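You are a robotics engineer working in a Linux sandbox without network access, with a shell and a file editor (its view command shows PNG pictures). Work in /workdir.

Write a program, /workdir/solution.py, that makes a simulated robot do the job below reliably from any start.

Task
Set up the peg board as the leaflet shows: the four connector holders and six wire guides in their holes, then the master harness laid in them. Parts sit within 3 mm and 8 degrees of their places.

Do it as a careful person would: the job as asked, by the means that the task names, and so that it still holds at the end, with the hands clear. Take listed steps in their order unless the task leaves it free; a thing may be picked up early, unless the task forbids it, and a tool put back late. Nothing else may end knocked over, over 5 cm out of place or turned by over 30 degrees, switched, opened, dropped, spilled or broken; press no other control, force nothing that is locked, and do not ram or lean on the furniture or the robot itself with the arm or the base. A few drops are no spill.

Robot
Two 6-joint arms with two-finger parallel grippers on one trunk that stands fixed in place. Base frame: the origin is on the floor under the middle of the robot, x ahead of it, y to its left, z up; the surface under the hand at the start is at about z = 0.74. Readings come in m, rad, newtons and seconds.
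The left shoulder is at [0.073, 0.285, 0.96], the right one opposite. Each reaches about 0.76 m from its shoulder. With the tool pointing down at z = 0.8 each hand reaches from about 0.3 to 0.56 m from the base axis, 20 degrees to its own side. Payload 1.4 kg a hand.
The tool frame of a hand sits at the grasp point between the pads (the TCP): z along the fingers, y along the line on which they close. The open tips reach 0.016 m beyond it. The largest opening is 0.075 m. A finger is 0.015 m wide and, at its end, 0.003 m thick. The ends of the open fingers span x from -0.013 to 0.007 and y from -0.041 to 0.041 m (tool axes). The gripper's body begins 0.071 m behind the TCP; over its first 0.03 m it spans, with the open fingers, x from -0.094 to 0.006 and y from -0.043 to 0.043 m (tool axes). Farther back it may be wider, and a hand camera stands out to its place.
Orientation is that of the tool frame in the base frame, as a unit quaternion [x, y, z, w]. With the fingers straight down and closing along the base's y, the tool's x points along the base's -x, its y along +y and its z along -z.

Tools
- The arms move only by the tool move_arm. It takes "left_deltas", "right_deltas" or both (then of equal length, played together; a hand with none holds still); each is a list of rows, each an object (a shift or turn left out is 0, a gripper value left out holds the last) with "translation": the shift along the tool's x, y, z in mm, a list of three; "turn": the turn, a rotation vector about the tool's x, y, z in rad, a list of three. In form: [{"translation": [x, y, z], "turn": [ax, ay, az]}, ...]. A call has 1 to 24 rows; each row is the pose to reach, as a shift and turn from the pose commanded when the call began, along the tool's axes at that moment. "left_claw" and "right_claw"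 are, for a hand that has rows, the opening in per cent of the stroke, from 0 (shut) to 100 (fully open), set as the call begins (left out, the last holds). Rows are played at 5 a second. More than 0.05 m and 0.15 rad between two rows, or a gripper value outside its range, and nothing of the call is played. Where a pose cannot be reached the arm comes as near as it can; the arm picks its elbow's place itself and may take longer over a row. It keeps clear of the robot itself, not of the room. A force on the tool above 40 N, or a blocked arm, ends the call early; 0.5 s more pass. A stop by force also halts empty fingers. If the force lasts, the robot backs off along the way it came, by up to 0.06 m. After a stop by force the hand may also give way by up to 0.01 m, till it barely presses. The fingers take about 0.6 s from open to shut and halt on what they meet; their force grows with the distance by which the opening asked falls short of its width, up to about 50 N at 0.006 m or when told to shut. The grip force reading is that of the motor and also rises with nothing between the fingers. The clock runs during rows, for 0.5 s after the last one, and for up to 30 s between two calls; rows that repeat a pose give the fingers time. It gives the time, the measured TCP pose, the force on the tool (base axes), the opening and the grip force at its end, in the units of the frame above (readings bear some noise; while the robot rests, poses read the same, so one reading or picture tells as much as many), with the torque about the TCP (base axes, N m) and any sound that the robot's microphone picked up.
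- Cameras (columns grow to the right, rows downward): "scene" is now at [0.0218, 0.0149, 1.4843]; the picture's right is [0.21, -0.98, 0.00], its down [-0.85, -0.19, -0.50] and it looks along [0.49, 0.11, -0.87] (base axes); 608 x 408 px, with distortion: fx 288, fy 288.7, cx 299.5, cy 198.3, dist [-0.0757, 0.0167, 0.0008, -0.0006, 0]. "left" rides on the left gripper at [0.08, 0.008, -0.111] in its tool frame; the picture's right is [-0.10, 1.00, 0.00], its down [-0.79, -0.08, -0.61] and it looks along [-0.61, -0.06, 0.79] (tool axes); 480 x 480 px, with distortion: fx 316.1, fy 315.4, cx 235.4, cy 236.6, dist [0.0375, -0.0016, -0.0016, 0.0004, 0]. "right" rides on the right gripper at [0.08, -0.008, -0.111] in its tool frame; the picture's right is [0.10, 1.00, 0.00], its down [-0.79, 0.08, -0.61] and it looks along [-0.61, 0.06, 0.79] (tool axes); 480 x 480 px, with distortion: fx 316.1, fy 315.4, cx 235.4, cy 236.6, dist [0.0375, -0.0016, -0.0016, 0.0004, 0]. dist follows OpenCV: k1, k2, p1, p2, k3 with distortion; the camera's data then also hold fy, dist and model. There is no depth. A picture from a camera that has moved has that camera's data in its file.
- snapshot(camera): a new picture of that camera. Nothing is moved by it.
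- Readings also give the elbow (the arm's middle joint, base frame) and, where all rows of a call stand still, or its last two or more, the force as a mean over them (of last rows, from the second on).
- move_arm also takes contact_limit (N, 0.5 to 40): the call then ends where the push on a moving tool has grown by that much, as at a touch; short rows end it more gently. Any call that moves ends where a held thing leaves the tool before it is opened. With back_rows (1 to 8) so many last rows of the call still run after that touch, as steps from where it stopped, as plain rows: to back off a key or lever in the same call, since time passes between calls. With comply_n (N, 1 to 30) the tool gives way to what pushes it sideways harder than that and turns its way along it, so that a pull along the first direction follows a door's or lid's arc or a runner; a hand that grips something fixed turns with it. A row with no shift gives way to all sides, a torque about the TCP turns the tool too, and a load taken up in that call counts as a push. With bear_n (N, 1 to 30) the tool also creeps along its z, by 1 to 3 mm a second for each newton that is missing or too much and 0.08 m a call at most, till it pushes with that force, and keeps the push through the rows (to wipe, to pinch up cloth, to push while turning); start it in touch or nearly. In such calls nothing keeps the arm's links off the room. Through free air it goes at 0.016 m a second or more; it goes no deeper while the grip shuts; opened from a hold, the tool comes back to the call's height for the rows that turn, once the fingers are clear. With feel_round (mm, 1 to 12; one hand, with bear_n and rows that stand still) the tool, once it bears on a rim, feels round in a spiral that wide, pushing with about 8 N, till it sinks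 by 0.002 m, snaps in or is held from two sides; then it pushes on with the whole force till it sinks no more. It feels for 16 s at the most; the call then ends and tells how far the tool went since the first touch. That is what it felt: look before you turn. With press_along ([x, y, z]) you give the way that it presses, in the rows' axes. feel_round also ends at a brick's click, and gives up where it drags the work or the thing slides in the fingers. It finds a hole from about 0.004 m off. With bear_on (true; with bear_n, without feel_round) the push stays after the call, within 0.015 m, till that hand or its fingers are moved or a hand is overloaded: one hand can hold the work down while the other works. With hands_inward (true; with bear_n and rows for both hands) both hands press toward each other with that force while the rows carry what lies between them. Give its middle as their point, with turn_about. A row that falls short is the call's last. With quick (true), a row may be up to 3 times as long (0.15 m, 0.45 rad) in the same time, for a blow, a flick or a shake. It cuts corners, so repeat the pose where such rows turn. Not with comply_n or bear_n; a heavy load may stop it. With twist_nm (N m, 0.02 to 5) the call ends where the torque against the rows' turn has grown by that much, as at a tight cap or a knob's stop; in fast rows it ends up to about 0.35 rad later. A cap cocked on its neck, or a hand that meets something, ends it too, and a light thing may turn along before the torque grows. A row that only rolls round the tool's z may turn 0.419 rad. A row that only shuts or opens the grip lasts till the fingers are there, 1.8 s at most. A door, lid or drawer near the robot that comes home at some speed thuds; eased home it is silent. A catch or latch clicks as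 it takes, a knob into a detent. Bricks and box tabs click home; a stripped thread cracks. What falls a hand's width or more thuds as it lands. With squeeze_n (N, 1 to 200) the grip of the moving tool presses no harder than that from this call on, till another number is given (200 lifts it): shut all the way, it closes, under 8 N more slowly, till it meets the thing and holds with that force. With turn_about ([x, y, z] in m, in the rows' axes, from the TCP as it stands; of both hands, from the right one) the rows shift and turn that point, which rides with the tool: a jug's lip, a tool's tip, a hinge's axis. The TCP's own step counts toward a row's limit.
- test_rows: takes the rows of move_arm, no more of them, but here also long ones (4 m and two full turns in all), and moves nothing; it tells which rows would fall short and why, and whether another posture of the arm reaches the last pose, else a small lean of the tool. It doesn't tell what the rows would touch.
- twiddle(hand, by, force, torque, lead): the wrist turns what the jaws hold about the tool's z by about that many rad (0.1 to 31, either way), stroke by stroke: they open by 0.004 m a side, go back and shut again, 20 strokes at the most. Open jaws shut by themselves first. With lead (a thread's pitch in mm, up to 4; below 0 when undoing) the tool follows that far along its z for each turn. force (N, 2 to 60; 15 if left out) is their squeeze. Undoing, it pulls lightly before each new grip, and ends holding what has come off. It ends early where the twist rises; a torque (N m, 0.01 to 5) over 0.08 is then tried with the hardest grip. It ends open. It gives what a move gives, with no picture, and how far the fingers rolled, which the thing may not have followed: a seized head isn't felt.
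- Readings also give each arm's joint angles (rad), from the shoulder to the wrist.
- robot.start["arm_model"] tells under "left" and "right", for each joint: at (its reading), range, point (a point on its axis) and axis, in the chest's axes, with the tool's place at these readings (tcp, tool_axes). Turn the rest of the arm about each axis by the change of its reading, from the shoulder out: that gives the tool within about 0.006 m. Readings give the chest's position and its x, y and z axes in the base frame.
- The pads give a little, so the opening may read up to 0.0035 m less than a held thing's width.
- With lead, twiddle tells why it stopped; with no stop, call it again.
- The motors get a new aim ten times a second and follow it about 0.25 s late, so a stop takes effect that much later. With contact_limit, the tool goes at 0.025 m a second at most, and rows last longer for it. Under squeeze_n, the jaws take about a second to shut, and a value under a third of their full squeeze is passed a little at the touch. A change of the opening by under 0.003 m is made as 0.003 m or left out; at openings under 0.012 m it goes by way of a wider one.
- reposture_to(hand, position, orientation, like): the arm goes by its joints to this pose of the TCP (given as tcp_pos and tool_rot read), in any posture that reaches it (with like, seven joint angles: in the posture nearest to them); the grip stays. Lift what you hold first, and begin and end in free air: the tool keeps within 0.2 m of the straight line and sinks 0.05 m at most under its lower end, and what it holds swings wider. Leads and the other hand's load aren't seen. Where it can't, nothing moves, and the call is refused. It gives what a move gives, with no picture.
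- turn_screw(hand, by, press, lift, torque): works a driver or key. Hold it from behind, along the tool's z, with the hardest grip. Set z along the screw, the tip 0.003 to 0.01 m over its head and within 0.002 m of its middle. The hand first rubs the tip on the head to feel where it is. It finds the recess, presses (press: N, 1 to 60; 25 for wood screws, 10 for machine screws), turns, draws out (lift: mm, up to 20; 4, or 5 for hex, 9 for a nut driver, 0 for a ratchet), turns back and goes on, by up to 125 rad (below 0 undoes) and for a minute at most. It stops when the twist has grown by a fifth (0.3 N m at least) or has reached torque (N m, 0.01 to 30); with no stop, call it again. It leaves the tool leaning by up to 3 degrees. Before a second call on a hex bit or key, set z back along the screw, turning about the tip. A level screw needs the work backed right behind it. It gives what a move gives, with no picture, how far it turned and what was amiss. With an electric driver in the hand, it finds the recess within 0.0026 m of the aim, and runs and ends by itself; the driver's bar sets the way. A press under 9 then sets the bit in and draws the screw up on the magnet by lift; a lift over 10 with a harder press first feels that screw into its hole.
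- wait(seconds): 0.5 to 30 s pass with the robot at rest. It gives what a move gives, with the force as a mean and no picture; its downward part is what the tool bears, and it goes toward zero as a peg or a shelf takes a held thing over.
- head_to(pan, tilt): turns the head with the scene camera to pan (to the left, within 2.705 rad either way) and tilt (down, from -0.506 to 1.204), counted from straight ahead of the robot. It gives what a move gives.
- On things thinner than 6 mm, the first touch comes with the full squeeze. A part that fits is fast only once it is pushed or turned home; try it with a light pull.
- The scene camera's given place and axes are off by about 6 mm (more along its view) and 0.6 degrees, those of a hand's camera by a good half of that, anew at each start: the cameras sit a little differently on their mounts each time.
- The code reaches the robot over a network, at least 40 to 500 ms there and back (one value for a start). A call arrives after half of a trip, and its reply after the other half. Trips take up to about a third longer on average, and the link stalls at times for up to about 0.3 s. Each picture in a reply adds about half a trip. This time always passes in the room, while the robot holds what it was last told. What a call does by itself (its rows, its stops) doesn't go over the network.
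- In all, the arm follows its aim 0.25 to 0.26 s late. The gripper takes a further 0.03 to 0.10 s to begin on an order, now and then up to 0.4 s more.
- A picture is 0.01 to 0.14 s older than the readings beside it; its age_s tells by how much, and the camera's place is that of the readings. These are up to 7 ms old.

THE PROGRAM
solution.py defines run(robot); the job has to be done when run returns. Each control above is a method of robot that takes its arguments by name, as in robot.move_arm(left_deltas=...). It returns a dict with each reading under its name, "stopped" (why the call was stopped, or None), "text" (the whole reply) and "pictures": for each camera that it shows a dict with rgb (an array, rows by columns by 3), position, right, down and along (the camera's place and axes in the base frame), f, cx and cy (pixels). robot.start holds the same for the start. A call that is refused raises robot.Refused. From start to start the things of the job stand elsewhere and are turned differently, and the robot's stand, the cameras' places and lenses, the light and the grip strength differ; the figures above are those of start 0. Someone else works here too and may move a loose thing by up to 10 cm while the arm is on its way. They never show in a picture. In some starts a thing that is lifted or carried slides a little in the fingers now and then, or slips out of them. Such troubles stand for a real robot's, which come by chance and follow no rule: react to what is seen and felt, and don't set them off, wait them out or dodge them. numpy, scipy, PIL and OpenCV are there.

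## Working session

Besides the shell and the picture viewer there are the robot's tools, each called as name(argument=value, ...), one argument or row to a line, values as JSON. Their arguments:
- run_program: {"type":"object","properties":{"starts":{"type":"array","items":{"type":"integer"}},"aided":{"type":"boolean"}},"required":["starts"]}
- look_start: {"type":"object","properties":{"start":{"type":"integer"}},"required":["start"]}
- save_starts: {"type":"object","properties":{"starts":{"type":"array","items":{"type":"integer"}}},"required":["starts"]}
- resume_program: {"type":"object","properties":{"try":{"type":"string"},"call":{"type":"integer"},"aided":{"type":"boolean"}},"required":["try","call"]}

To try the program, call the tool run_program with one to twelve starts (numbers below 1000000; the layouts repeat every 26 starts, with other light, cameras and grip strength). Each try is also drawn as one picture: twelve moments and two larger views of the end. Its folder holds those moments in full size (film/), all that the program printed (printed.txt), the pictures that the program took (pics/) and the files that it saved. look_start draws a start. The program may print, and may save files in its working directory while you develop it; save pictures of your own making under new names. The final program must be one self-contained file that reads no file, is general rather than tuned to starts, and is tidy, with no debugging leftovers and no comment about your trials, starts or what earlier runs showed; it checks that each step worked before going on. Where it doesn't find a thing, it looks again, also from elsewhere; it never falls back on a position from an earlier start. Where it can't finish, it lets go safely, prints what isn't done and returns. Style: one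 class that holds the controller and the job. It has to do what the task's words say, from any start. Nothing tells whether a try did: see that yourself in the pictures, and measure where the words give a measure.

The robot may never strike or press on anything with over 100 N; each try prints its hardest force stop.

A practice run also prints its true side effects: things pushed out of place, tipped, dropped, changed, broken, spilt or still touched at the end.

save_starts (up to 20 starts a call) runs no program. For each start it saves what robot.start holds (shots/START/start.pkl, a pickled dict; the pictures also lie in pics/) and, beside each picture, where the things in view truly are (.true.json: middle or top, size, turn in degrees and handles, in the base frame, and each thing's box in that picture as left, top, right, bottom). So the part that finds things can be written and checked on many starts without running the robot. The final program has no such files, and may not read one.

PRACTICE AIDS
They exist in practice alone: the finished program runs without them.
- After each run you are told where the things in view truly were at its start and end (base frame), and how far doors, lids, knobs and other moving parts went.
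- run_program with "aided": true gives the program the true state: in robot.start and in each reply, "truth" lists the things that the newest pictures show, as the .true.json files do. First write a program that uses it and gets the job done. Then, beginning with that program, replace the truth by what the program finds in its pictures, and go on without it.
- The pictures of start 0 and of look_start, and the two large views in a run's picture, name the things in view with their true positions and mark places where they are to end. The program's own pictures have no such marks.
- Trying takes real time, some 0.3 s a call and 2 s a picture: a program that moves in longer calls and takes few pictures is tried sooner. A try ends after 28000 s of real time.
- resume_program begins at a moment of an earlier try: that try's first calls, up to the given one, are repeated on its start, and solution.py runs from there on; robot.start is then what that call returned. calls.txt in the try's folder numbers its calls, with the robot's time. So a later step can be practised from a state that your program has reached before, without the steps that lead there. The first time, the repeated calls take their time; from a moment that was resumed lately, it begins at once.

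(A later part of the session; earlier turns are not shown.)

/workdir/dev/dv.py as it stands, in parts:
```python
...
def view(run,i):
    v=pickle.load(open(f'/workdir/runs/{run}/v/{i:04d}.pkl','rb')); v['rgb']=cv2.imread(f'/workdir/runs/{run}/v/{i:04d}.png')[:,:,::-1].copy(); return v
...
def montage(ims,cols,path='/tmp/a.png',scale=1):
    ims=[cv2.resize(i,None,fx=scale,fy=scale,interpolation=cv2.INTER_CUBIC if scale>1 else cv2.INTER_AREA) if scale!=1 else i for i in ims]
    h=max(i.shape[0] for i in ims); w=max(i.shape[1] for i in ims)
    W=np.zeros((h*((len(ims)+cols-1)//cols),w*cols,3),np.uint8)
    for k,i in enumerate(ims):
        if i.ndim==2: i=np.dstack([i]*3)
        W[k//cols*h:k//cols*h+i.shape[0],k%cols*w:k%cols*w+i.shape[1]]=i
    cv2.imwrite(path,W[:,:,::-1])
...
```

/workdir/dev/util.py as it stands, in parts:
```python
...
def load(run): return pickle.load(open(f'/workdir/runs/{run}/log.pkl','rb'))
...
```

```bash
cd /workdir/dev; cat src/10_shapes.py src/30_class.py src/31_arm.py src/32_board.py
```

```text
def box(x, y, z):
    return np.array(list(itertools.product(x, y, z)), float)


def bevelled(x, y, z, bevel):
    outer = np.array([x, y, z], float)
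    inner = outer + [bevel, -bevel]
    return np.vstack([box(*np.where(np.arange(3)[:, None] == i, outer, inner)) for i in range(3)])


def wall(span, outside, thickness, top, chamfer):
    """A wall along x on a part's body, with its inner top edge chamfered."""
    profile = [(0, BODY), (thickness, BODY), (thickness, top - chamfer), (0.001, top), (0, top)]
    return np.array([[x, outside - inward, z] for x in span for inward, z in profile])


def solid(pieces):
    """A shape made of convex pieces: their corners and face planes, and points along their edges."""
    planes, edges = np.tile([0.0, 0.0, 0.0, -1.0], (len(pieces), 30, 1)), []
    for index, corners in enumerate(pieces):
        hull = ConvexHull(corners)
        faces = hull.equations[np.unique(hull.equations.round(5), axis=0, return_index=True)[1]]
        planes[index, :len(faces)] = faces
        for i, j in ((i, j) for i, row in enumerate(hull.neighbors) for j in row if j > i):
            first, second = hull.equations[[i, j], :3]
            if first @ second < 0.9999:
                a, b = corners[np.intersect1d(hull.simplices[i], hull.simplices[j])]
                count = int(np.linalg.norm(b - a) / 0.0015)
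                edges += [[a + (b - a) * (k + 0.5) / count, unit(b - a), first, second] for k in range(count)]
    return {"pieces": pieces, "planes": planes, "edges": np.array(edges), "corners": np.vstack(pieces)}


def ray_hits(shape, points, directions):
    """How far ahead of each point its line last leaves the shape; minus infinity where it misses."""
    normals, offsets = shape["planes"][..., :3], shape["planes"][..., 3:]
    height, slope = normals @ points.T + offsets + 5e-5, normals @ directions.T
    reach = -height / np.where(np.abs(slope) < 1e-9, 1e-9, slope)
    enter, leave = np.where(slope <= -1e-9, reach, -9.0).max(1), np.where(slope > -1e-9, reach, 9.0).min(1)
    return np.where(leave > enter, leave, -np.inf).max(0)


def visible_edges(shape, eye, outline):
    """Edge points that are seen from eye, in the shape's frame, and the way across each edge; or its outline alone."""
    points, tangents, first, second = np.moveaxis(shape["edges"], 1, 0)
    sight = unit(eye - points)
    facing = (first * sight).sum(1) > 0, (second * sight).sum(1) > 0
    keep = facing[0] ^ facing[1] if outline else facing[0] | facing[1]
    points, sight, across = points[keep], sight[keep], unit(np.cross(tangents, sight))[keep]
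    across *= np.sign((across * (first + second)[keep]).sum(1) + 1e-9)[:, None]
    if outline:
        keep = np.isinf(ray_hits(shape, points + 0.0005 * across, sight))
    else:
        keep = ray_hits(shape, points, sight) < 0.001
    return points[keep], across[keep]


# The parts: the origin is under the middle of the body, the peg points along -z, the wire runs along x.
BODY = 0.012
PEG_LENGTH = 0.016



class Trouble(Exception):
    """A step did not work; the job looks again and plans anew."""


class PegBoardJob:
    """The controller of both arms and the job that they do."""

    def __init__(self, robot):
        self.robot = robot
        self.state = robot.start
        self.command = {hand: None for hand in HANDS}
        self.opening = {hand: FULL_OPENING for hand in HANDS}
        self.drive = {hand: np.zeros(6) for hand in HANDS}
        self.lead = {hand: np.array([FRICTION_LEAD, -FRICTION_LEAD]) for hand in HANDS}
        self.errors = {hand: CALIBRATION_MEAN.copy() for hand in HANDS}
        self.fixes = {hand: [] for hand in HANDS}
        self.mount = {hand: camera_mount(hand) for hand in HANDS}
        self.fingertips = {}
        self.board = None

    # ---------------------------------------------------------------- the arms

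    def call(self, control, **arguments):
        reply = getattr(self.robot, control)(**arguments)
        if "clock" in reply:
            self.state = reply
        return reply

    def joints(self, hand):
        """The joint readings, refined by the finer reading of the TCP."""
        q = np.delete(np.array(self.state[hand + "_joint angles"], float), 2)
        jacobian = arm_jacobian(hand, q)[:3]
        miss = np.array(self.state[hand + "_tcp_pos"]) - arm_chain(hand, q)[0][:3, 3]
        return q + jacobian.T @ np.linalg.solve(jacobian @ jacobian.T + 0.01 * np.eye(3), miss)

    def width(self, hand):
        return float(self.state[hand + "_width"])

    def tool_at(self, hand, q, drive=0.0):
        return calibrated_tool(hand, q, drive, self.errors[hand])

    def tool(self, hand):
        """The true pose of the tool in the world frame."""
        return self.tool_at(hand, self.joints(hand), self.drive[hand])

    def joints_for(self, hand, tool, drive=0.0, rounds=3):
        """The joint readings at which the tool truly has these poses."""
        q = arm_joints(hand, tool)
        for _ in range(rounds):
            near = np.clip(q, JOINT_LOW + [0, 0, 0.25, 0, 0, 0], JOINT_HIGH)
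            q = arm_joints(hand, tool @ invert(self.tool_at(hand, near, drive)) @ arm_chain(hand, near)[0])
        return q

    def take_command(self, hand):
        """Makes the commanded pose known by ordering the pose that the arm has; needs free air."""
        q = np.clip(self.joints(hand), JOINT_LOW + 0.01, JOINT_HIGH - 0.01)
        self.command[hand] = tool = arm_chain(hand, q)[0]
        try:
            self.call("reposture_to", hand=hand, position=tool[:3, 3].tolist(), like=np.insert(q, 2, 0.0).tolist(),
                      orientation=Rotation.from_matrix(tool[:3, :3]).as_quat().tolist())
        except self.robot.Refused:
            pass

    def play(self, hand, aims, **options):
        """Commands these joint angles, one a row; tells whether the arm was stopped or fell short."""
        poses = list(arm_chain(hand, np.clip(aims, JOINT_LOW + 0.002, JOINT_HIGH - 0.002))[0])
        path, last = [], self.command[hand]
        for pose in poses:
            step = step_between(last, pose)
            count = int(max(np.linalg.norm(step[:3]) / 0.14, np.linalg.norm(step[3:]) / 0.047)) + 1
            path += [last @ nudge(step * (i + 1) / count) for i in range(count)]
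            last = pose
        options[hand + "_claw"] = float(np.clip(100 * self.opening[hand] / FULL_OPENING, 0, 100))
        while path:
            count = min(len(path), 20)
            steps = step_between(self.command[hand], np.array(path[:count]))
            rows = [{"translation": (1000 * s[3:]).tolist(), "turn": s[:3].tolist()} for s in steps]
            before = self.joints(hand)
            reply = self.call("move_arm", **{hand + "_deltas": rows}, **options)
            self.command[hand], path = path[count - 1], path[count:]
            self.drive[hand] = np.clip(self.drive[hand] + (self.joints(hand) - before) / 0.003, -1, 1)
            if reply["stopped"] or "out of reach" in reply["text"]:
                self.command[hand] = arm_chain(hand, self.joints(hand))[0]
                return True
        return False

    def follow(self, hand, postures, rest=1, learn=False, **options):
        """Moves through postures with the command leading each joint by what its friction takes."""
        start = at = self.joints(hand)
        aim, way, aims = arm_joints(hand, self.command[hand]), np.zeros(6), []
        for posture in np.array(postures, float).reshape(-1, 6):
            moving = np.abs(posture - at) > JOINT_STEP
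            way, at = np.where(moving, np.sign(posture - at), way), np.where(moving, posture, at)
            aim = np.where(moving, posture + np.where(way > 0, *self.lead[hand]), aim)
            aims.append(aim)
        stopped = self.play(hand, np.array(aims + [aim] * rest), **options)
        if learn and not stopped:
            now = self.joints(hand)
            stuck = (now - start) * way < 0.0003
            change = np.clip(at - now + 0.15 * FRICTION_LEAD * way * stuck, -0.012, 0.012)
            self.lead[hand] = np.clip(self.lead[hand] + change * [way > 0, way < 0],
                                      [-0.5 * FRICTION_LEAD, -3 * FRICTION_LEAD], [3 * FRICTION_LEAD, 0.5 * FRICTION_LEAD])
        return stopped

    @staticmethod
    def joint_path(hand, corners, pace=1.0):
        """Postures, one a row, along straight lines in joint space; they ease in and out."""
        corners = np.array(corners, float)
        dense = np.vstack([np.linspace(a, b, 20, endpoint=False) for a, b in zip(corners, corners[1:])] + [corners[-1:]])
        poses = arm_chain(hand, dense)[0]
        steps = step_between(poses[:-1], poses[1:])
        cost = np.maximum(np.linalg.norm(steps[:, :3], axis=1) / 0.125, np.linalg.norm(steps[:, 3:], axis=1) / 0.04)
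        along = np.r_[0.0, np.cumsum(cost / pace + 1e-9)]
        count = int(along[-1]) + 3
        weights = np.minimum(1.0, np.minimum(0.5 * (np.arange(count) + 1), 0.33 * (count - np.arange(count))))
        marks = np.cumsum(weights) / weights.sum() * along[-1]
        return np.array([np.interp(marks, along, column) for column in dense.T]).T

    # ---------------------------------------------------------------- pictures and calibration

    def look(self, camera):
        """A new picture with the camera's pose in the world frame; the board's holes correct that pose."""
        view = dict(self.call("snapshot", camera=camera)["pictures"][camera])
        left, _, right = np.linalg.svd(np.array([view["right"], view["down"], view["along"]], float).T)
        view.update(camera=camera, pose=frame(view["position"], left @ right), fixed=False)
        view["holes"] = self.dark_spots(view)
        if camera in HANDS:
            q = arm_joints(camera, view["pose"] @ invert(camera_mount(camera)))
            view.update(q=q, drive=self.drive[camera].copy(), width=self.width(camera))
            view["pose"] = self.tool_at(camera, q, view["drive"]) @ self.mount[camera]
        if self.board is not None:
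            self.fix_on_board(view)
        if camera in HANDS:
            view["tool"] = view["pose"] @ invert(self.mount[camera])
        return view

    @staticmethod
    def dark_spots(view):
        """Centres of the small black spots on a light ground."""
        near = view["camera"] in HANDS
        grey = view["rgb"].max(2).astype(np.float32)
        size = 35 if near else 11
        ground = cv2.morphologyEx(cv2.GaussianBlur(grey, (0, 0), 1.0), cv2.MORPH_CLOSE, np.ones((size, size), np.uint8))
        ratio = grey / np.maximum(ground, 1.0)
        dark, soft = (0.24, 0.32) if near else (0.5, 0.7)
        count, labels, boxes, _ = cv2.connectedComponentsWithStats(((ratio < dark) & (ground > 45)).astype(np.uint8))
        spots = []
        for label in range(1, count):
            x, y, w, h, area = boxes[label]
            if not (8 if near else 2) <= area <= 900 or min(x, y, grey.shape[1] - x - w, grey.shape[0] - y - h) < 3:
                continue
            window = np.s_[max(y - 5, 0):y + h + 5, max(x - 5, 0):x + w + 5]
            spot = (labels[window] == label).astype(np.uint8)
            grown = [cv2.dilate(spot, np.ones((n, n), np.uint8)) > 0 for n in (3, 5, 9)]
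            if (ratio[window][grown[2] & ~grown[1]] > 0.68).mean() < 0.62:
                continue
            weight = np.clip((soft - ratio[window]) / (soft - 0.12), 0, 1) * grown[0]
            rows, columns = np.indices(spot.shape)
            spots.append([(weight * columns).sum() / weight.sum() + window[1].start,
                          (weight * rows).sum() / weight.sum() + window[0].start])
        return np.array(spots).reshape(-1, 2)

    @staticmethod
    def fit_camera(view, pose, points, spread, gates):
        """Refines a camera pose on dark spots at known points; gives it with the matches and their information."""
        tree, start, fit = cKDTree(view["holes"]), pose, None
        for gate in gates:
            local = carry(invert(pose), points)
            distance, nearest = tree.query(project(view, local))
            found = (distance < gate) & (local[:, 2] > 0.05)
            if found.sum() < 3:
                return None
            for _ in range(3):
                trials = pose @ nudge(np.vstack([np.zeros(6), 1e-5 * np.eye(6)]))
                pixels = project(view, carry(invert(trials), points[found])).reshape(7, -1)
                miss = view["holes"][nearest[found]].ravel() - pixels[0]
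                slope = (pixels[1:] - pixels[0]) / 1e-5
                weighted = slope / (0.2 ** 2 * (1 + (miss / (0.3 * gate)) ** 2))
                information = weighted @ slope.T
                pull = step_between(pose, start) / spread ** 2
                pose = pose @ nudge(np.linalg.solve(information + np.diag(spread ** -2.0), weighted @ miss + pull))
            fit = {"pose": pose, "found": found, "information": information}
        return fit

    def fix_on_board(self, view):
        """Corrects a view's pose by the board's holes, and lets the arm's calibration learn from it."""
        if len(view["holes"]) < 4:
            return
        camera, points = view["camera"], carry(self.board, HOLE_GRID)
        known = camera in HANDS and len(self.fixes[camera]) >= 4
        if known:
            fit = self.fit_camera(view, view["pose"], points, np.r_[[0.012] * 3, [0.004] * 3], (10, 4, 1.5, 1.0))
        else:
            span = np.radians(np.arange(-8, 8.1, 1.0) if camera in HANDS else np.arange(-2, 2.1, 0.5))
            trials = view["pose"] @ frame(rotation=turn(list(itertools.product(span, span, span[::2]))))
            distance = cKDTree(view["holes"]).query(project(view, carry(invert(trials), points)))[0]
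            order = np.argsort(-np.exp(-distance ** 2 / (50 if camera in HANDS else 8)).sum(1))[:60:4]
            spread = np.r_[[0.1] * 3, [0.03] * 3] if camera in HANDS else np.r_[[0.02] * 3, [0.012] * 3]
            gates = (10, 5, 2.5, 1.2) if camera in HANDS else (5, 2.5, 1.5)
            fits = [f for f in (self.fit_camera(view, trials[i], points, spread, gates) for i in order) if f]
            fits = [f for f in fits if np.linalg.norm(f["pose"][:3, 3] - view["pose"][:3, 3]) < 0.038]
            fit = max(fits, key=lambda f: f["found"].sum(), default=None)
        if fit is None or fit["found"].sum() < (5 if known else 12):
            return
        view.update(pose=fit["pose"], fixed=True, found=fit["found"])
        if camera in HANDS:
            noise = np.linalg.inv(fit["information"] + np.eye(6)) + np.diag(np.r_[[0.0015] * 3, [0.0004] * 3] ** 2)
            self.fixes[camera].append((view["q"], view["drive"], fit["pose"], np.linalg.cholesky(np.linalg.inv(noise)).T))
            self.calibrate(camera)

    def calibrate(self, hand):
        """Fits the arm's errors to all the camera poses that the board has given, and to its fingertips."""
        q, drive, poses, weights = (np.array(column) for column in zip(*self.fixes[hand][:10], *self.fixes[hand][10:][-60:]))
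        errors, count = self.errors[hand], len(CALIBRATION_MEAN)
        for _ in range(4 if len(q) < 6 else 1):
            trials = errors + np.vstack([np.zeros(count), 1e-6 * np.eye(count)])
            mounts = calibrated_mount(hand, trials)
            steps = step_between(poses, calibrated_tool(hand, q, drive, trials[:, None]) @ mounts[:, None])
            miss = (weights @ steps[..., None]).reshape(count + 1, -1)
            trust = np.repeat(1 / (1 + (miss[0].reshape(-1, 6) ** 2).mean(1) / 9), 6) ** (len(q) >= 6)
            if hand in self.fingertips:
                lens, pixels = self.fingertips[hand]
                off = (project(lens, carry(invert(mounts), OPEN_FINGERTIPS)) - pixels).reshape(-1, 4) / 0.4
                miss, trust = np.hstack([miss, off]), np.r_[trust, np.ones(4)]
            slope = (miss[1:] - miss[0]) / 1e-6
            pull = (errors - CALIBRATION_MEAN) / CALIBRATION_SPREAD ** 2
            normal = slope * trust @ slope.T + np.diag(CALIBRATION_SPREAD ** -2.0)
            errors = errors - np.linalg.solve(normal, slope * trust @ miss[0] + pull)
        self.errors[hand], self.mount[hand] = errors, calibrated_mount(hand, errors)

    def find_fingertips(self, hand, views):
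        """Finds the open fingers' tips, which stand still in these views while the board behind them moves."""
        grey = np.percentile([view["rgb"].mean(2) for view in views], 80, axis=0)
        expected, tips = project(views[0], carry(invert(self.mount[hand]), OPEN_FINGERTIPS)), []
        for x, y in np.round(expected).astype(int) - 24:
            window = grey[y:y + 54, x:x + 48]
            light, dark = np.median(window[:10]), np.percentile(window[-16:], 15)
            share = np.clip((light - window) / max(light - dark, 1.0), 0, 1)
            labels = cv2.connectedComponents((share > 0.55).astype(np.uint8))[1]
            finger = labels == np.bincount(labels[-1], minlength=2)[1:].argmax() + 1
            share *= cv2.dilate(finger.astype(np.uint8), np.ones((3, 3), np.uint8))
            widths = share.sum(1)
            top = int(np.argmax(widths > 2.5))
            if top > 0:
                tips.append([x + np.average(np.arange(48), weights=share[top:top + 2].sum(0)),
                             y + top - (widths[top] - 2.5) / (widths[top] - widths[top - 1])])
        if len(tips) == 2 and np.abs(tips - expected).max() < 14 and np.ptp(tips - expected, axis=0).max() < 7:
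            self.fingertips[hand] = views[0], np.array(tips)
            self.calibrate(hand)

    @staticmethod
    def match_lattice(points, lattice, pitch, tolerance):
        """The level pose of a lattice of holes that explains most of these points, and how many."""
        if len(points) < 4:
            return None, 0
        tree, best = cKDTree(points[:, :2]), (None, 0)
        for i, j in sorted(tree.query_pairs(1.08 * pitch)):
            edge = points[j] - points[i]
            if np.linalg.norm(edge) < 0.92 * pitch:
                continue
            for quarter in (0, 1):
                rotation = about(2, (np.arctan2(edge[1], edge[0]) + quarter * np.pi / 2 + np.pi / 2) % np.pi - np.pi / 2)
                poses = frame(points[i] - lattice @ rotation.T, rotation)
                distance = tree.query(carry(poses, lattice)[..., :2])[0]
                score = np.exp(-(distance / (2 * tolerance)) ** 2).sum(1)
                if score.max() > best[1]:
                    best = poses[score.argmax()], score.max()
        pose, found = best[0], np.zeros(1, bool)
        for gate in (3, 2, 1) if pose is not None else ():
            distance, nearest = tree.query(carry(pose, lattice)[:, :2])
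            found = distance < gate * tolerance
            if found.sum() < 3:
                return None, 0
            model, seen = lattice[found], points[nearest[found]]
            a, b = model - model.mean(0), seen - seen.mean(0)
            rotation = about(2, np.arctan2(np.cross(a, b)[:, 2].sum(), (a * b).sum()))
            pose = frame(seen.mean(0) - rotation @ model.mean(0), rotation)
        return pose, int(found.sum())

    def find_board(self):
        """Finds the board in the scene camera's picture; that fixes the world frame."""
        for pan, tilt in ((-0.15, 1.05), (0.2, 1.15), (-0.5, 0.95)):
            self.call("head_to", pan=pan, tilt=tilt)
            self.call("wait", seconds=0.5)
            view = self.look("scene")
            if len(view["holes"]) >= 20:
                pose, count = self.match_lattice(points_at_height(view, view["holes"], BOARD_Z), HOLE_GRID, PITCH, 0.007)
                if count >= 27:
                    self.board = pose
                    return
        raise Trouble("the peg board was not found")

    def viewpoint(self, hand, target, distance, azimuth, elevation, aim=(0.0, -0.3), roll=0.0):
        """Tool poses whose camera sees the target from these directions, at the picture's place aim."""
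        azimuth, elevation, roll = np.broadcast_arrays(azimuth, elevation, roll)
        along = np.stack([np.cos(azimuth) * np.cos(elevation), np.sin(azimuth) * np.cos(elevation), -np.sin(elevation)], -1)
        right = np.stack([-np.sin(azimuth), np.cos(azimuth), 0 * azimuth], -1)
        sight = np.stack([right, np.cross(along, right), along], -1) @ about(2, roll + 0.1 * SIDE[hand])
        rotation = sight @ about(0, np.arctan(aim[1])) @ about(1, -np.arctan(aim[0]))
        return frame(target - np.asarray(distance)[..., None] * along, rotation) @ invert(self.mount[hand])
```

```bash
cd /workdir/dev; cat build.py spy.py exp2.py dv.py t3.py t5.py t9.py
```

```text
import glob, sys
parts=[open(f).read() for f in sorted(glob.glob('/workdir/dev/src/*.py'))]
core=''.join(parts)
open('/workdir/dev/core.py','w').write(core)
if len(sys.argv)>1:
    extra=''.join(open('/workdir/dev/'+f).read() for f in sys.argv[1:])
    open('/workdir/solution.py','w').write(core+'\n'+extra)
else:
    open('/workdir/solution.py','w').write(core)

import pickle, time, os
np.set_printoptions(precision=4, suppress=True, linewidth=200)
class Spy(PegBoardJob):
    def __init__(s, robot):
        super().__init__(robot); s.f=open('log.txt','w'); s.nv=0; s.nc=0; os.makedirs('v',exist_ok=True)
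    def log(s,*a): print('[%d %.0f]'%(s.nc,s.state['clock']),*a,file=s.f,flush=True)
    def call(s,control,**kw):
        s.nc+=1
        r=super().call(control,**kw)
        if r.get('truth'): s.truth=r['truth']
        if r.get('stopped') or 'reach' in r['text']: s.log('STOP',control,r.get('stopped'),[l for l in r['text'].split('\n') if 'reach' in l])
        return r
    def look(s,camera):
        n={h:len(s.fixes[h]) for h in HANDS}; err={h:s.errors[h].copy() for h in HANDS}
        v=super().look(camera); s.nv+=1; v['id']=s.nv
        d={k:x for k,x in v.items() if k!='rgb'}; d['truth']=getattr(s,'truth',None); d['board']=s.board; d['call']=s.nc; d['mount']=s.mount.get(camera)
        pickle.dump(d,open('v/%04d.pkl'%s.nv,'wb')); cv2.imwrite('v/%04d.png'%s.nv,v['rgb'][:,:,::-1])
        msg=''
        if camera in HANDS and v['fixed']:
            pre=calibrated_tool(camera,v['q'],v['drive'],err[camera])@calibrated_mount(camera,err[camera])@invert(s.mount[camera]); e=step_between(pre,v['tool'])
            msg='holes %d pred err mm %s deg %.2f'%(v['found'].sum(),np.round(pre[:3,:3]@e[3:]*1000,1),np.degrees(np.linalg.norm(e[:3])))
        s.log('view',s.nv,camera,v['fixed'],msg)
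        return v
BACK=np.array([(-0.008,0.016),(-0.017,0.003),(-0.026,-0.009),(-0.040,-0.026),(-0.055,-0.038),(-0.072,-0.046),(-0.094,-0.051),(-0.094,-0.066),(0.008,-0.066),(0.007,0.016),(0.1,-0.115),(0.085,-0.1),(0.073,-0.103),(-0.075,-0.195),(-0.015,-0.195)])
def run(robot):
    s=Spy(robot); tr=robot.start['truth']
    def go(h,q):
        s.follow(h,s.joint_path(h,[s.joints(h),q]),rest=2)
    for h in HANDS: s.take_command(h); go(h,PARKED)
    s.find_board(); s.log(s.board); s.look('scene')
    bc=s.board[:3,3]
    def low(T,w=.045): return carry(T,[[x,y,z] for x,z in BACK for y in(-w,w)])[...,2].min(-1)
    def cal(h):
        vs=[]
        for az,el,d,dy,ro in [(0,65,.3,0,0),(60,60,.28,0,0),(-60,60,.28,0,0),(110,55,.25,-.05,0),(30,35,.25,-.1,0),(-30,75,.24,-.1,0.5),(0,30,.25,0.05,-.4),(90,75,.25,-.12,0.3),(75,35,.3,-.1,0),(-10,50,.22,-.1,0),(0,40,.3,-.1,0),(40,40,.3,-.1,0),(-40,40,.3,-.1,0)]:
            T=s.viewpoint(h,bc+[-0.02,dy*SIDE[h],0],d,np.radians(az*SIDE[h]),np.radians(el),roll=ro)
            q=s.joints_for(h,T)
            if joint_room(q)<0.1 or low(T)<0.82: continue
            go(h,q); vs.append(s.look(h))
        s.find_fingertips(h,vs); s.log('tips',h in s.fingertips)
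    off=bc-[round((bc[0]+0.015)/0.05)*0.05-0.015,round((bc[1]-0.02)/0.05)*0.05+0.02,0.76]; s.log('off',off)
    def orbit(h,c,azs,els,aim):
        for az in azs:
            for el,d in els:
                T=s.viewpoint(h,c,d,np.radians(az),np.radians(el),aim=aim); q=s.joints_for(h,T)
                if joint_room(q)<0.1 or low(T)<0.803: continue
                T0=s.tool(h); up=[s.joints_for(h,shifted(X,[0,0,0.035])) for X in(T0,T)]
                if min(joint_room(u) for u in up)<0.03: continue
                path=s.joint_path(h,[s.joints(h),*up,q])
                if low(s.tool_at(h,path)).min()<0.80: continue
                s.follow(h,path,rest=2); s.look(h)
    cal('left')
    t=[t for t in tr if 'harness' in t['name']][0]; s.log('thing',t)
    orbit('left',np.array(t['centre'])+off,(-50,0,50),((70,0.36),(55,0.33),(45,0.25)),(0,-0.35))
    go('left',s.joints_for('left',shifted(s.tool('left'),[0,0,0.03])))
    go('left',PARKED); cal('right')
    h='right'
    things=[t for t in tr if t['name'] in('wire guide','connector holder') and 0.25<np.hypot(t['centre'][0]-0.06,t['centre'][1]+0.3)<0.5 and t['centre'][1]>bc[1]-0.48]
    things.sort(key=lambda t:-t['tilt'])
    pick=[]
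    for n in('wire guide','connector holder'):
        a=[t for t in things if t['name']==n]; pick+=a[:1]+a[1:][-1:]
    for t in pick:
        s.log('thing',t); orbit(h,np.array(t['centre'])+off,range(-90,91,45),((65,0.175),(35,0.165),(20,0.16)),(0,-0.5))
    go(h,s.joints_for(h,shifted(s.tool(h),[0,0,0.05])))
    s.opening[h]=0.02
    def step(T,n=2,tag=''):
        q=s.joints_for(h,T,s.drive[h]); s.follow(h,np.linspace(s.joints(h),q,n+1)[1:],rest=1,learn=True)
        e=step_between(T,s.tool(h)); s.log(tag,'err mm',np.round(T[:3,:3]@e[3:]*1000,2),'dq',np.round((s.joints(h)-q)*1000,1),'lead',np.round(s.lead[h]*1000).astype(int).tolist(),s.state[h+'_contact_force'])
    for yaw,lean,dy in((90,0,0),(90,30,0.02),(90,45,0.05),(90,55,0.05),(90,62,.05),(90,-25,-0.07),(90,-35,-0.07),(90,-42,-0.07),(90,-50,-.07),(0,20,0)):
        R=about(2,np.radians(yaw))@about(1,-np.radians(lean))@DOWN
        T=frame(bc+[-0.03,dy+0.025,0],R); T=shifted(T,[0,0,0.76-low(T,0.012)])
        q=s.joints_for(h,shifted(T,[0,0,0.06])); s.log('lean',yaw,lean,'room',joint_room(q),joint_room(s.joints_for(h,T)))
        if min(joint_room(q),joint_room(s.joints_for(h,T)))<0.06: continue
        go(h,q)
        for z in(0.03,0.016,0.009,0.005,0.005,0.005): step(shifted(T,[0,0,z]),3 if z>0.01 else 2,'z%.3f'%z)
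        s.look(h); lead=s.lead[h].copy()
        for z in(0.002,-0.001,-0.004,-0.007):
            step(shifted(T,[0,0,z]),2,'z%.3f'%z); s.lead[h]=lead.copy()
        s.look(h); s.log('lowest model point over board mm',1000*(low(s.tool(h),0.012)-0.76))
        go(h,q)
import pickle, glob, numpy as np, cv2
from core import *
np.set_printoptions(precision=4, suppress=True, linewidth=170)
def view(run,i):
    v=pickle.load(open(f'/workdir/runs/{run}/v/{i:04d}.pkl','rb')); v['rgb']=cv2.imread(f'/workdir/runs/{run}/v/{i:04d}.png')[:,:,::-1].copy(); return v
def nviews(run): return len(glob.glob(f'/workdir/runs/{run}/v/*.pkl'))
def montage(ims,cols,path='/tmp/a.png',scale=1):
    ims=[cv2.resize(i,None,fx=scale,fy=scale,interpolation=cv2.INTER_CUBIC if scale>1 else cv2.INTER_AREA) if scale!=1 else i for i in ims]
    h=max(i.shape[0] for i in ims); w=max(i.shape[1] for i in ims)
    W=np.zeros((h*((len(ims)+cols-1)//cols),w*cols,3),np.uint8)
    for k,i in enumerate(ims):
        if i.ndim==2: i=np.dstack([i]*3)
        W[k//cols*h:k//cols*h+i.shape[0],k%cols*w:k%cols*w+i.shape[1]]=i
    cv2.imwrite(path,W[:,:,::-1])
def rect(v,T,o,eu,ev,ur,vr,res,grid=0.01,gamma=1.0,lab=2):
    """rectify onto the plane o+u*eu+v*ev (in frame T)"""
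    us=np.arange(ur[0],ur[1],res); vs=np.arange(vr[0],vr[1],res)
    P=np.asarray(o)+us[None,:,None]*np.asarray(eu)+vs[:,None,None]*np.asarray(ev)
    px=pixels_of(v,carry(T,P.reshape(-1,3))).reshape(len(vs),len(us),2)
    im=cv2.remap(v['rgb'],px.astype(np.float32),None,cv2.INTER_CUBIC)
    im=(255*(im/255.)**gamma).astype(np.uint8)
    if grid:
        ov=im.copy()
        for k in range(int(np.ceil(ur[0]/grid)),int(ur[1]/grid)+1):
            x=int(round((k*grid-ur[0])/res)); cv2.line(ov,(x,0),(x,len(vs)),(0,255,255) if k%5 else (255,0,255),1)
        for k in range(int(np.ceil(vr[0]/grid)),int(vr[1]/grid)+1):
            y=int(round((k*grid-vr[0])/res)); cv2.line(ov,(0,y),(len(us),y),(0,255,255) if k%5 else (255,0,255),1)
        im=cv2.addWeighted(im,0.7,ov,0.3,0)
        for k in range(int(np.ceil(ur[0]/grid)),int(ur[1]/grid)+1):
            if k%lab==0: cv2.putText(im,'%.0f'%(k*grid*1000),(int((k*grid-ur[0])/res)-8,12),0,0.36,(255,255,0),1)
        for k in range(int(np.ceil(vr[0]/grid)),int(vr[1]/grid)+1):
            if k%lab==0: cv2.putText(im,'%.0f'%(k*grid*1000),(0,int((k*grid-vr[0])/res)+4),0,0.36,(255,255,0),1)
    return im
def recal(run):
    V=[view(run,i) for i in range(1,nviews(run)+1)]
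    class R: start={}
    j=PegBoardJob(R); j.board=V[-1]['board']
    for h in HANDS:
        vs=[v for v in V if v['camera']==h and v['fixed']]
        if not vs: continue
        for v in vs: j.fix_on_board(v)
        j.find_fingertips(h,[v for v in vs if v['width']>0.074][:10])
        for _ in range(2): j.calibrate(h)
    for v in V:
        h=v['camera']
        if h in HANDS:
            if not v['fixed']: v['pose']=j.tool_at(h,v['q'],v['drive'])@j.mount[h]
            v['tool']=v['pose']@invert(j.mount[h])
    return j,[None]+V
from dv import *
import re,ast,sys
def orbits(run):
    out=[];off=None
    for l in open(f'/workdir/runs/{run}/log.txt'):
        if ' off ' in l: off=np.array([float(x) for x in re.findall(r'-?\d+\.\d*',l.split('off')[1])])
        if ' thing ' in l: out.append((ast.literal_eval(l.split('thing')[1].strip()),[]))
        if ' lean ' in l: break
        m=re.search(r'view (\d+) (\w+)',l)
        if m and out and (m[2]=='left')==('harness' in out[-1][0]['name']): out[-1][1].append(int(m[1]))
    return out,off
if __name__=='__main__':
  ims=[]
  for run in('008_start11','008_start13','008_start8'):
    O,off=orbits(run)
    for t,ids in O[1:]:
        print(run,t,ids)
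        for i in ids[::max(1,len(ids)//5)][:5]:
            v=view(run,i); c=pixels_of(v,np.array([t['centre']])+off)[0].astype(int)
            ims.append(cv2.getRectSubPix(v['rgb'],(130,130),tuple(map(float,c)))[::-1,::-1].copy())
  montage(ims,8,scale=1.9)
from t3 import *
import core
def make(kind,g):
    g=np.array(g)*1e-3
    a,c,ch,L,bev,hx,hy,body,top,th,cham,wx=g[:12]; px=g[12]
    peg=np.vstack([box((-a,a),(-a,a),(0.001,-L+ch)),box((c-a,a-c),(c-a,a-c),(-L,))])+[px,0,0]
    core.BODY=body
    b=bevelled((-hx,hx),(-hy,hy),(0,body),bev)
    if kind=='g': w=wall((-wx,wx),hy,th,top,cham); P=[peg,b,w,w*[1,-1,1]]
    else:
        w=wall((-wx,hx),hy,th,top,cham); P=[peg,b,w,w*[1,-1,1],wall((-g[13],g[13]),hx,th,top,cham)@about(2,np.pi/2).T]
    return solid(P)
G={'g':[4.7,1.5,2,16,1,8,14,12,40,5,6,5,0],'h':[4.7,1.5,2,16,1,18,17,12,26,4,5,18,0,17]}
def logc(v,white):
    im=cv2.GaussianBlur(v['rgb'].astype(np.float32),(0,0),0.6)*(white.mean()/white).astype(np.float32)+8
    return np.log(im[...,0]/im[...,1]),np.log(im[...,2]/im[...,1]),im.max(2)
def cmap(v,col,white):
    u,w,br=logc(v,white)
    m={'orange':[u-0.2,1.05-u,u-w-0.85,(br-90)/200],'yellow':[u+0.15,0.25-u,-0.55-w],'red':[u-0.8,w+0.4],'blue':[w-0.25,-0.2-u],'green':[-0.55-u,-0.48-w]}[col]
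    return np.clip(np.min(m,0)/0.12,-1,1).astype(np.float32)
def measure(shape,T,v,m,R):
    eye=carry(invert(T),v['pose'][None,:3,3])[0]; P,A=visible_edges(shape,eye,True)
    C=invert(v['pose'])@T; px=project(v,carry(C,P)); n=unit(project(v,carry(C,P+1e-4*A))-px)
    ok=(px>4).all(1)&(px<475).all(1); P,px,n,A=P[ok],px[ok],n[ok],A[ok]
    if len(P)==0: return P,px,n,np.zeros(0),np.zeros(0),A
    s=np.arange(-R-3,R+3.01,0.5); L=px[:,None]+s[None,:,None]*n[:,None]
    pm=sample(m,L); rgb=sample(v['f32'],L)
    k=np.r_[[1]*6,0,[-1]*6]/12; sc=np.array([np.correlate(r,k) for r in pm]); ss=s[6:-6]
    i=(sc-0.15*np.abs(ss)/R).argmax(1); q=sc[np.arange(len(i)),i]
    gr=np.linalg.norm(rgb[:,2:]-rgb[:,:-2],axis=2); sg=s[1:-1]
    near=np.abs(sg[None]-ss[i][:,None])<=1.5; jx=np.clip((gr*near).argmax(1),2,len(sg)-3)
    idx=jx[:,None]+np.arange(-2,3); w=np.take_along_axis(gr,idx,1); pk=w[:,2]; w=np.maximum(w-0.5*pk[:,None],0)+1e-6
    d=(w*sg[idx]).sum(1)/w.sum(1)
    return P,px,n,d,(q>0.5)*np.clip(pk/30,0,1),A
def fit(shape,T,vs,ms,Rs):
    for R in Rs:
        H=np.eye(6)*1.0; b=np.zeros(6)
        for v,m in zip(vs,ms):
            P,px,n,d,w,A=measure(shape,T,v,m,R)
            if len(P)==0: continue
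            tr=invert(v['pose'])@T@nudge(1e-5*np.eye(6)); J=((project(v,carry(tr,P))-px)*n).sum(2)/1e-5
            w=w/(1+(d/(0.3*R))**2); H+=(J*w)@J.T; b+=(J*w)@d
        T=T@nudge(np.linalg.solve(H,b))
    return T
def overlay(shape,T,v,m,S=5,half=60):
    P,px,n,d,w,A=measure(shape,T,v,m,2); c=np.round(pixels_of(v,carry(T,[[0,0,0.008]]))[0])
    im=cv2.resize(cv2.getRectSubPix(v['rgb'],(2*half+1,)*2,tuple(map(float,c))),None,fx=S,fy=S,interpolation=cv2.INTER_CUBIC)
    f=lambda p:tuple(np.round(((p-c+half+.5)*S-.5)*8).astype(int))
    Pi,_=visible_edges(shape,carry(invert(T),v['pose'][None,:3,3])[0],False)
    for p in pixels_of(v,carry(T,Pi)): cv2.circle(im,f(p),5,(0,0,0),-1,cv2.LINE_AA,3)
    for p,ww in zip(px,w): cv2.circle(im,f(p),10,(255,255,255) if ww>0.3 else (255,0,255),-1,cv2.LINE_AA,3)
    return im[::-1,::-1].copy()
if __name__=='__main__':
  sets=[]; ims=[]
  for run in('008_start11','008_start13','008_start8'):
    j,V=recal(run); O,off=orbits(run); W=j.board@invert(frame(j.board[:3,3]-off))
    v=[v for v in V[1:] if v['camera']=='right' and v['fixed']][0]; white=np.median(sample(v['rgb'].astype(np.float32),pixels_of(v,carry(j.board,HOLE_GRID[v['found']]+[.018,.018,0]))[None])[0],0)
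    for t,ids in O[1:]:
        if not ids: continue
        kind='g' if 'guide' in t['name'] else 'h'; shape=make(kind,G[kind]); vs=[V[i] for i in ids]
        c=carry(W,[t['centre']])[0]
        vs=[v for v in vs if np.abs(pixels_of(v,[c])[0]-[240,90]).max()<50]
        for v in vs: v['f32']=v['rgb'].astype(np.float32)
        best=None
        for col in(['orange'] if kind=='g' else['red','yellow','blue','green']):
            ms=[cmap(v,col,white) for v in vs]
            if np.mean([(cv2.getRectSubPix(m,(40,40),tuple(map(float,pixels_of(v,[c])[0])))>0).mean() for v,m in zip(vs,ms)])<0.25: continue
            Rs=[about(2,np.radians(t['yaw']))] if t['tilt']==0 else [about(2,np.radians(t['yaw']+90*a))@about(1,np.radians(t['tilt']))@about(2,np.pi/2*b) for a in range(4) for b in range(4 if kind=='h' else 2)]
            for R in Rs:
                T=frame(c,R)@frame([0,0,-0.012 if kind=='g' else -0.005]); T=fit(shape,T,vs,ms,(18,18,12,12,8,5,3,2,2))
                r=[measure(shape,T,v,m,2) for v,m in zip(vs,ms)]; d=np.concatenate([x[3] for x in r]); w=np.concatenate([x[4] for x in r]); sc=(w*(np.abs(d)<1)).mean()
                if best is None or sc>best[0]: best=(sc,T,col,ms,np.median(np.abs(d[w>.5])))
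        sc,T,col,ms,md=best; print(run,kind,col,len(vs),'score %.2f md %.2f'%(sc,md),'low',carry(T,shape['corners'])[:,2].min().round(4),'tilt',np.degrees(np.arccos(T[2,2])).round(1),t['tilt'],'yaw',np.degrees(np.arctan2(T[1,0],T[0,0])).round(1),t['yaw'])
        sets.append((kind,T,vs,ms)); ims.append(overlay(shape,T,vs[1],ms[1],4))
  montage(ims,4); pickle.dump(sets,open('/tmp/sets.pkl','wb'))
from dv import *
def wire(im,v,T,x,y,z,c,S):
    C=box(x,y,z)
    for i in range(8):
        for j in range(i):
            if bin(i^j).count('1')==1:
                P=carry(T,np.linspace(C[i],C[j],40)); L=carry(invert(v['pose']),P); ok=(L[:,2]>0.03)&(np.hypot(L[:,0],L[:,1])<1.5*L[:,2])
                if ok.sum()>1: cv2.polylines(im,[np.round(((project(v,L[ok])+.5)*S-.5)*8).astype(np.int32)],False,c,1,cv2.LINE_AA,3)
def show(v,S=1.6,lf=None):
    im=cv2.resize(v['rgb'],None,fx=S,fy=S,interpolation=cv2.INTER_CUBIC); B=v['board']@frame([0,0,-0.021])
    wire(im,v,B,(-.19,.49),(-.64,-.626),(0,.16),(255,0,0),S); wire(im,v,B,(-.19,.49),(.626,.64),(0,.16),(255,0,0),S); wire(im,v,B,(.49,.5),(-.64,.64),(0,.16),(255,0,0),S)
    wire(im,v,B,(-.19,-.18),(-.64,.64),(0,.005),(255,255,0),S); wire(im,v,B,(.305,.47),(-.6,-.455),(0,.08),(255,0,255),S)
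    wire(im,v,np.eye(4),(-.2,.16),(-.41,.41),(.8,.893),(0,255,255),S)
    if lf: wire(im,v,B@frame([lf[0],lf[1],0],about(2,np.radians(lf[2]))@about(1,np.radians(22))),(0,.005),(-.21,.21),(0,.29),(255,128,0),S)
    return im
if __name__=='__main__':
    montage([show(view('008_start11',2),lf=(.278,.007,-4)),show(view('008_start8',2),lf=(.268,.108,-3.5)),show(view('007_start11',17),lf=(.278,.007,-4)),show(view('008_start11',13),lf=(.278,.007,-4))],2)
```

View /workdir/start0/pics/000_scene.png

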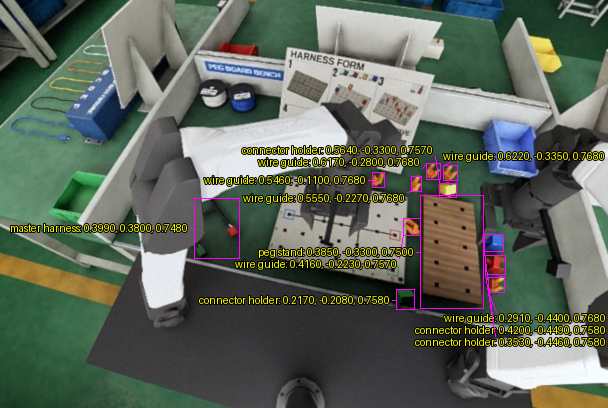

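```bash
cd /workdir; ls; ls shots shots/3 shots/3/pics runs runs/008_start11 | head -120; cat shots/3/pics/000_scene.true.json | head -c 5000
```

```text
dev
pics
runs
shots
solution.py
start0
runs:
002_start1
003_start2
005_start2
005_start29
005_start6
006_start2
006_start37
006_start6
007_start11
007_start13
007_start8
008_start11
008_start13
008_start8
009_start1
009_start2
009_start3

runs/008_start11:
calls.txt
film
film.png
log.txt
pics
printed.txt
solution.py
v

shots:
0
1
10
11
12
13
14
15
16
17
18
19
2
28
29
3
30
31
32
33
4
5
54
55
6
7
8
9

shots/3:
pics
start.pkl

shots/3/pics:
000_left.json
000_left.png
000_left.true.json
000_right.json
000_right.png
000_right.true.json
000_scene.json
000_scene.png
000_scene.true.json
{"time_s": 0.0, "things": [{"name": "wire guide", "centre": [0.602, -0.292, 0.768], "size": [0.016, 0.028, 0.056], "yaw": 117.0, "tilt": 0, "foot_top_z": [0.74, 0.796], "box": [347, 145, 357, 162]}, {"name": "wire guide", "centre": [0.258, -0.431, 0.768], "size": [0.016, 0.028, 0.056], "yaw": -10.0, "tilt": 0, "foot_top_z": [0.74, 0.796], "box": [435, 241, 453, 253]}, {"name": "wire guide", "centre": [0.316, -0.594, 0.768], "size": [0.016, 0.028, 0.056], "yaw": -12.0, "tilt": 0, "foot_top_z": [0.74, 0.796], "box": [479, 210, 497, 223]}, {"name": "wire guide", "centre": [0.276, -0.367, 0.768], "size": [0.016, 0.028, 0.056], "yaw": 93.0, "tilt": 0, "foot_top_z": [0.74, 0.796], "box": [410, 235, 424, 253]}, {"name": "wire guide", "centre": [0.514, -0.598, 0.768], "size": [0.016, 0.028, 0.056], "yaw": 37.0, "tilt": 0, "foot_top_z": [0.74, 0.796]}, {"name": "wire guide", "centre": [0.278, -0.284, 0.768], "size": [0.016, 0.028, 0.056], "yaw": 7.0, "tilt": 0, "foot_top_z": [0.74, 0.796], "box": [378, 244, 394, 258]}, {"name": "connector holder", "centre":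 [0.532, -0.376, 0.758], "size": [0.036, 0.034, 0.042], "yaw": -93.0, "tilt": 48, "foot_top_z": [0.731, 0.785], "box": [379, 159, 395, 177]}, {"name": "connector holder", "centre": [0.608, -0.207, 0.761], "size": [0.036, 0.034, 0.042], "yaw": 165.0, "tilt": 0, "foot_top_z": [0.74, 0.782], "box": [321, 155, 331, 164]}, {"name": "connector holder", "centre": [0.703, -0.47, 0.761], "size": [0.036, 0.034, 0.042], "yaw": 54.0, "tilt": 0, "foot_top_z": [0.74, 0.782], "box": [386, 116, 402, 131]}, {"name": "connector holder", "centre": [0.26, -0.208, 0.758], "size": [0.036, 0.034, 0.042], "yaw": 164.0, "tilt": 48, "foot_top_z": [0.731, 0.785], "box": [351, 257, 367, 277]}, {"name": "master harness", "centre": [0.488, 0.219, 0.748], "size": [0.326, 0.223, 0.016], "yaw": 105.0, "tilt": 0, "foot_top_z": [0.74, 0.756], "box": [203, 194, 241, 247]}, {"name": "peg stand", "centre": [0.435, -0.48, 0.75], "size": [0.15, 0.296, 0.02], "yaw": -90.0, "tilt": 0, "foot_top_z": [0.74, 0.76], "box": [386, 152, 478, 244]}]}
```

```bash
cd /workdir/dev; cat > t10.py <<'EOF'
import json,glob,numpy as np,cv2
from dv import montage
ims=[]
for s in range(20):
    T={}
    for c in('scene','left','right'):
        for t in json.load(open(f'/workdir/shots/{s}/pics/000_{c}.true.json'))['things']: T[(t['name'],tuple(t['centre']))]=t
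    print(s,' | '.join('%s %.0f,%.0f,%.0f y%.0f t%d'%({'wire guide':'g','connector holder':'h','master harness':'M','peg stand':'S'}.get(t['name'],t['name']),*(np.array(t['centre'])*1000-[0,0,740]),t['yaw'],t['tilt']) for t in T.values()))
EOF
python3 t10.py; python3 -c "
from dv import *
montage([view('008_start11',2)['rgb'],view('008_start13',2)['rgb'],view('008_start8',2)['rgb'],view('008_start8',1)['rgb']],2,scale=1.5)"
```

```text
0 g 291,-440,28 y-100 t0 | g 416,-223,17 y-90 t62 | g 555,-227,28 y-83 t0 | g 546,-110,28 y35 t0 | g 617,-280,28 y-51 t0 | g 622,-335,28 y-52 t0 | h 420,-449,18 y-85 t90 | h 564,-330,17 y-64 t46 | h 353,-446,18 y69 t90 | h 217,-208,18 y-165 t48 | M 399,380,8 y-131 t0 | S 385,-330,10 y-90 t0
1 g 443,-335,16 y90 t64 | g 207,-194,28 y163 t0 | g 573,-269,28 y143 t0 | g 249,-562,28 y-99 t0 | g 586,-331,28 y-70 t0 | g 525,-328,28 y68 t0 | h 323,-554,21 y5 t0 | h 539,-103,17 y68 t46 | h 552,-174,21 y11 t0 | h 287,-322,18 y-99 t48 | M 474,271,8 y-112 t0 | S 385,-430,10 y-90 t0
2 g 611,-243,28 y-104 t0 | g 455,-280,28 y-125 t0 | g 635,-153,28 y99 t0 | g 460,-543,28 y-85 t0 | g 428,-563,14 y-159 t90 | g 583,-515,28 y18 t0 | h 396,-489,18 y-92 t90 | h 612,-73,21 y-134 t0 | h 613,-385,21 y-26 t0 | h 253,-251,18 y-172 t90 | M 439,288,8 y97 t0 | wire spool 320,-785,30 y0 t0 | parts bin 340,675,37 y-178 t0 | S 435,-380,10 y-90 t0
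3 g 602,-292,28 y117 t0 | g 258,-431,28 y-10 t0 | g 316,-594,28 y-12 t0 | g 276,-367,28 y93 t0 | g 514,-598,28 y37 t0 | g 278,-284,28 y7 t0 | h 532,-376,18 y-93 t48 | h 608,-207,21 y165 t0 | h 703,-470,21 y54 t0 | h 260,-208,18 y164 t48 | M 488,219,8 y105 t0 | S 435,-480,10 y-90 t0
4 g 309,-462,28 y-8 t0 | g 232,-448,28 y21 t0 | g 545,-51,28 y-160 t0 | g 218,-234,28 y99 t0 | g 390,-498,28 y-164 t0 | g 630,-263,28 y-32 t0 | h 302,-227,18 y-89 t48 | h 506,-434,17 y9 t46 | h 581,-200,21 y71 t0 | h 492,-225,21 y1 t0 | M 398,362,8 y132 t0 | S 385,-330,10 y-90 t0
5 g 276,-364,28 y-158 t0 | g 268,-478,28 y-48 t0 | g 272,-209,28 y-158 t0 | g 389,-588,28 y78 t0 | g 698,-483,28 y-81 t0 | g 424,-642,28 y-108 t0 | h 624,-361,21 y90 t0 | h 447,-584,21 y14 t0 | h 541,-666,21 y-88 t0 | h 673,-433,21 y44 t0 | M 411,234,8 y-101 t0 | S 435,-480,10 y-90 t0
6 g 330,-396,28 y67 t0 | g 388,-395,28 y35 t0 | g 560,-423,28 y-105 t0 | g 655,-46,28 y174 t0 | g 619,-123,8 y123 t90 | g 634,101,28 y25 t0 | h 360,-178,17 y2 t90 | h 713,-328,21 y27 t0 | h 640,-428,21 y-90 t0 | h 623,-177,21 y38 t0 | M 461,468,8 y-63 t0 | wire spool 320,-685,30 y0 t0 | S 435,-280,10 y-90 t0 | parts bin 340,775,37 y-178 t0
7 g 281,-508,28 y124 t0 | g 236,-433,28 y98 t0 | g 571,-191,28 y59 t0 | g 516,-441,28 y-144 t0 | g 360,-231,20 y0 t53 | g 227,-221,28 y0 t0 | h 337,-451,17 y1 t90 | h 565,76,21 y15 t0 | h 431,-492,21 y73 t0 | h 350,-503,17 y168 t46 | M 439,403,8 y-161 t0 | wire spool 270,-735,30 y0 t0 | S 385,-330,10 y-90 t0
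8 g 245,-227,8 y172 t90 | g 652,-390,28 y179 t0 | g 618,-316,28 y-21 t0 | g 447,-612,28 y-69 t0 | g 373,-371,28 y6 t0 | h 254,-419,17 y-25 t40 | h 272,-336,21 y102 t0 | h 723,-474,21 y146 t0 | h 538,-373,21 y-178 t0 | M 422,218,8 y-40 t0 | S 435,-480,10 y-90 t0
9 g 493,-277,28 y51 t0 | g 271,-203,28 y156 t0 | g 611,-319,28 y-7 t0 | g 545,-289,28 y-136 t0 | g 654,-266,28 y-4 t0 | g 710,-297,28 y-173 t0 | h 410,-278,21 y168 t0 | h 300,-286,17 y27 t90 | h 647,-450,21 y-90 t0 | h 605,-192,21 y-112 t0 | M 393,271,8 y-103 t0 | S 432,-402,10 y-88 t0
10 g 354,-451,28 y-33 t0 | g 568,-238,28 y117 t0 | g 634,-193,28 y-88 t0 | g 620,-80,28 y-19 t0 | g 408,-433,28 y113 t0 | g 704,-333,28 y-109 t0 | h 551,-478,21 y-21 t0 | h 422,-227,17 y-178 t46 | h 633,-307,21 y129 t0 | h 437,-488,21 y153 t0 | M 445,374,8 y41 t0 | wire spool 320,-735,30 y0 t0 | S 435,-330,10 y-90 t0
11 g 452,-500,28 y167 t0 | g 237,-261,28 y-165 t0 | g 449,-244,28 y131 t0 | g 477,-480,8 y-56 t90 | g 603,-145,28 y-13 t0 | g 240,-477,28 y-61 t0 | h 379,-466,17 y13 t90 | h 351,-244,18 y92 t90 | h 576,-218,21 y-116 t0 | h 502,-246,18 y-86 t90 | M 419,344,8 y113 t0 | S 430,-350,10 y-91 t0
12 g 322,-258,28 y-100 t0 | g 687,-183,28 y108 t0 | g 357,-443,28 y-174 t0 | g 521,-232,15 y-95 t68 | g 308,-372,28 y86 t0 | g 673,-36,14 y-91 t90 | h 313,-190,17 y75 t90 | h 417,-470,21 y-146 t0 | h 683,-498,21 y7 t0 | h 439,-229,17 y-178 t45 | M 532,360,8 y165 t0 | wire spool 370,-735,30 y0 t0 | S 485,-330,10 y-90 t0
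13 g 609,-228,28 y142 t0 | g 425,-282,15 y-90 t66 | g 597,-73,28 y-150 t0 | g 645,-404,28 y-5 t0 | g 358,-288,28 y-177 t0 | g 464,-498,28 y-57 t0 | h 375,-516,21 y-156 t0 | h 626,-343,18 y7 t90 | h 267,-226,17 y67 t46 | h 313,-511,21 y-69 t0 | M 447,270,8 y179 t0 | S 435,-380,10 y-90 t0
14 g 463,-232,15 y90 t67 | g 606,-205,28 y13 t0 | g 294,-470,28 y-121 t0 | g 571,-399,28 y27 t0 | g 653,-321,28 y95 t0 | g 605,-327,28 y-160 t0 | h 216,-204,21 y177 t0 | h 559,-64,21 y-165 t0 | h 553,-204,21 y-159 t0 | h 204,-327,18 y-152 t48 | M 409,381,8 y-109 t0 | S 385,-330,10 y-90 t0
15 g 598,-439,28 y164 t0 | g 241,-260,14 y14 t90 | g 570,-85,28 y152 t0 | g 338,-534,28 y-34 t0 | g 229,-495,28 y-8 t0 | g 286,-492,28 y87 t0 | h 563,-167,18 y-150 t90 | h 543,-263,21 y-121 t0 | h 346,-277,18 y-91 t48 | M 464,325,8 y-169 t0 | S 385,-380,10 y-90 t0
16 g 399,-231,15 y88 t68 | g 473,-459,28 y49 t0 | g 262,-214,28 y-56 t0 | g 596,-236,14 y7 t90 | g 464,-235,28 y-94 t0 | g 505,-226,28 y168 t0 | h 371,-522,21 y-61 t0 | h 418,-455,17 y-156 t90 | h 597,-426,21 y-66 t0 | h 609,-36,17 y87 t90 | M 436,376,8 y134 t0 | S 435,-330,10 y-90 t0
17 g 574,-40,28 y-82 t0 | g 559,-207,28 y-165 t0 | g 386,-227,16 y90 t65 | g 268,-476,28 y-160 t0 | g 447,-445,28 y34 t0 | h 215,-422,21 y148 t0 | h 347,-224,18 y-96 t48 | h 448,-502,21 y-41 t0 | h 215,-216,21 y-50 t0 | M 461,318,8 y-12 t0 | S 385,-330,10 y-90 t0
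18 g 415,-332,28 y-129 t0 | g 530,-334,28 y75 t0 | g 428,-576,28 y45 t0 | g 516,-587,28 y32 t0 | g 351,-552,28 y17 t0 | g 687,-240,28 y158 t0 | h 313,-250,17 y126 t46 | h 714,-474,21 y74 t0 | h 663,-146,21 y10 t0 | h 323,-299,21 y137 t0 | M 435,223,8 y63 t0 | S 485,-430,10 y-90 t0 | wire spool 370,-835,30 y0 t0
19 g 330,-556,8 y-95 t90 | g 545,-529,28 y91 t0 | g 553,-50,28 y134 t0 | g 434,-330,20 y-6 t53 | g 603,-313,28 y94 t0 | g 466,-334,15 y-90 t65 | h 284,-324,18 y-103 t48 | h 503,-578,21 y-26 t0 | h 605,-472,21 y-82 t0 | h 205,-233,17 y-119 t90 | M 414,304,8 y-25 t0 | S 385,-430,10 y-90 t0
```

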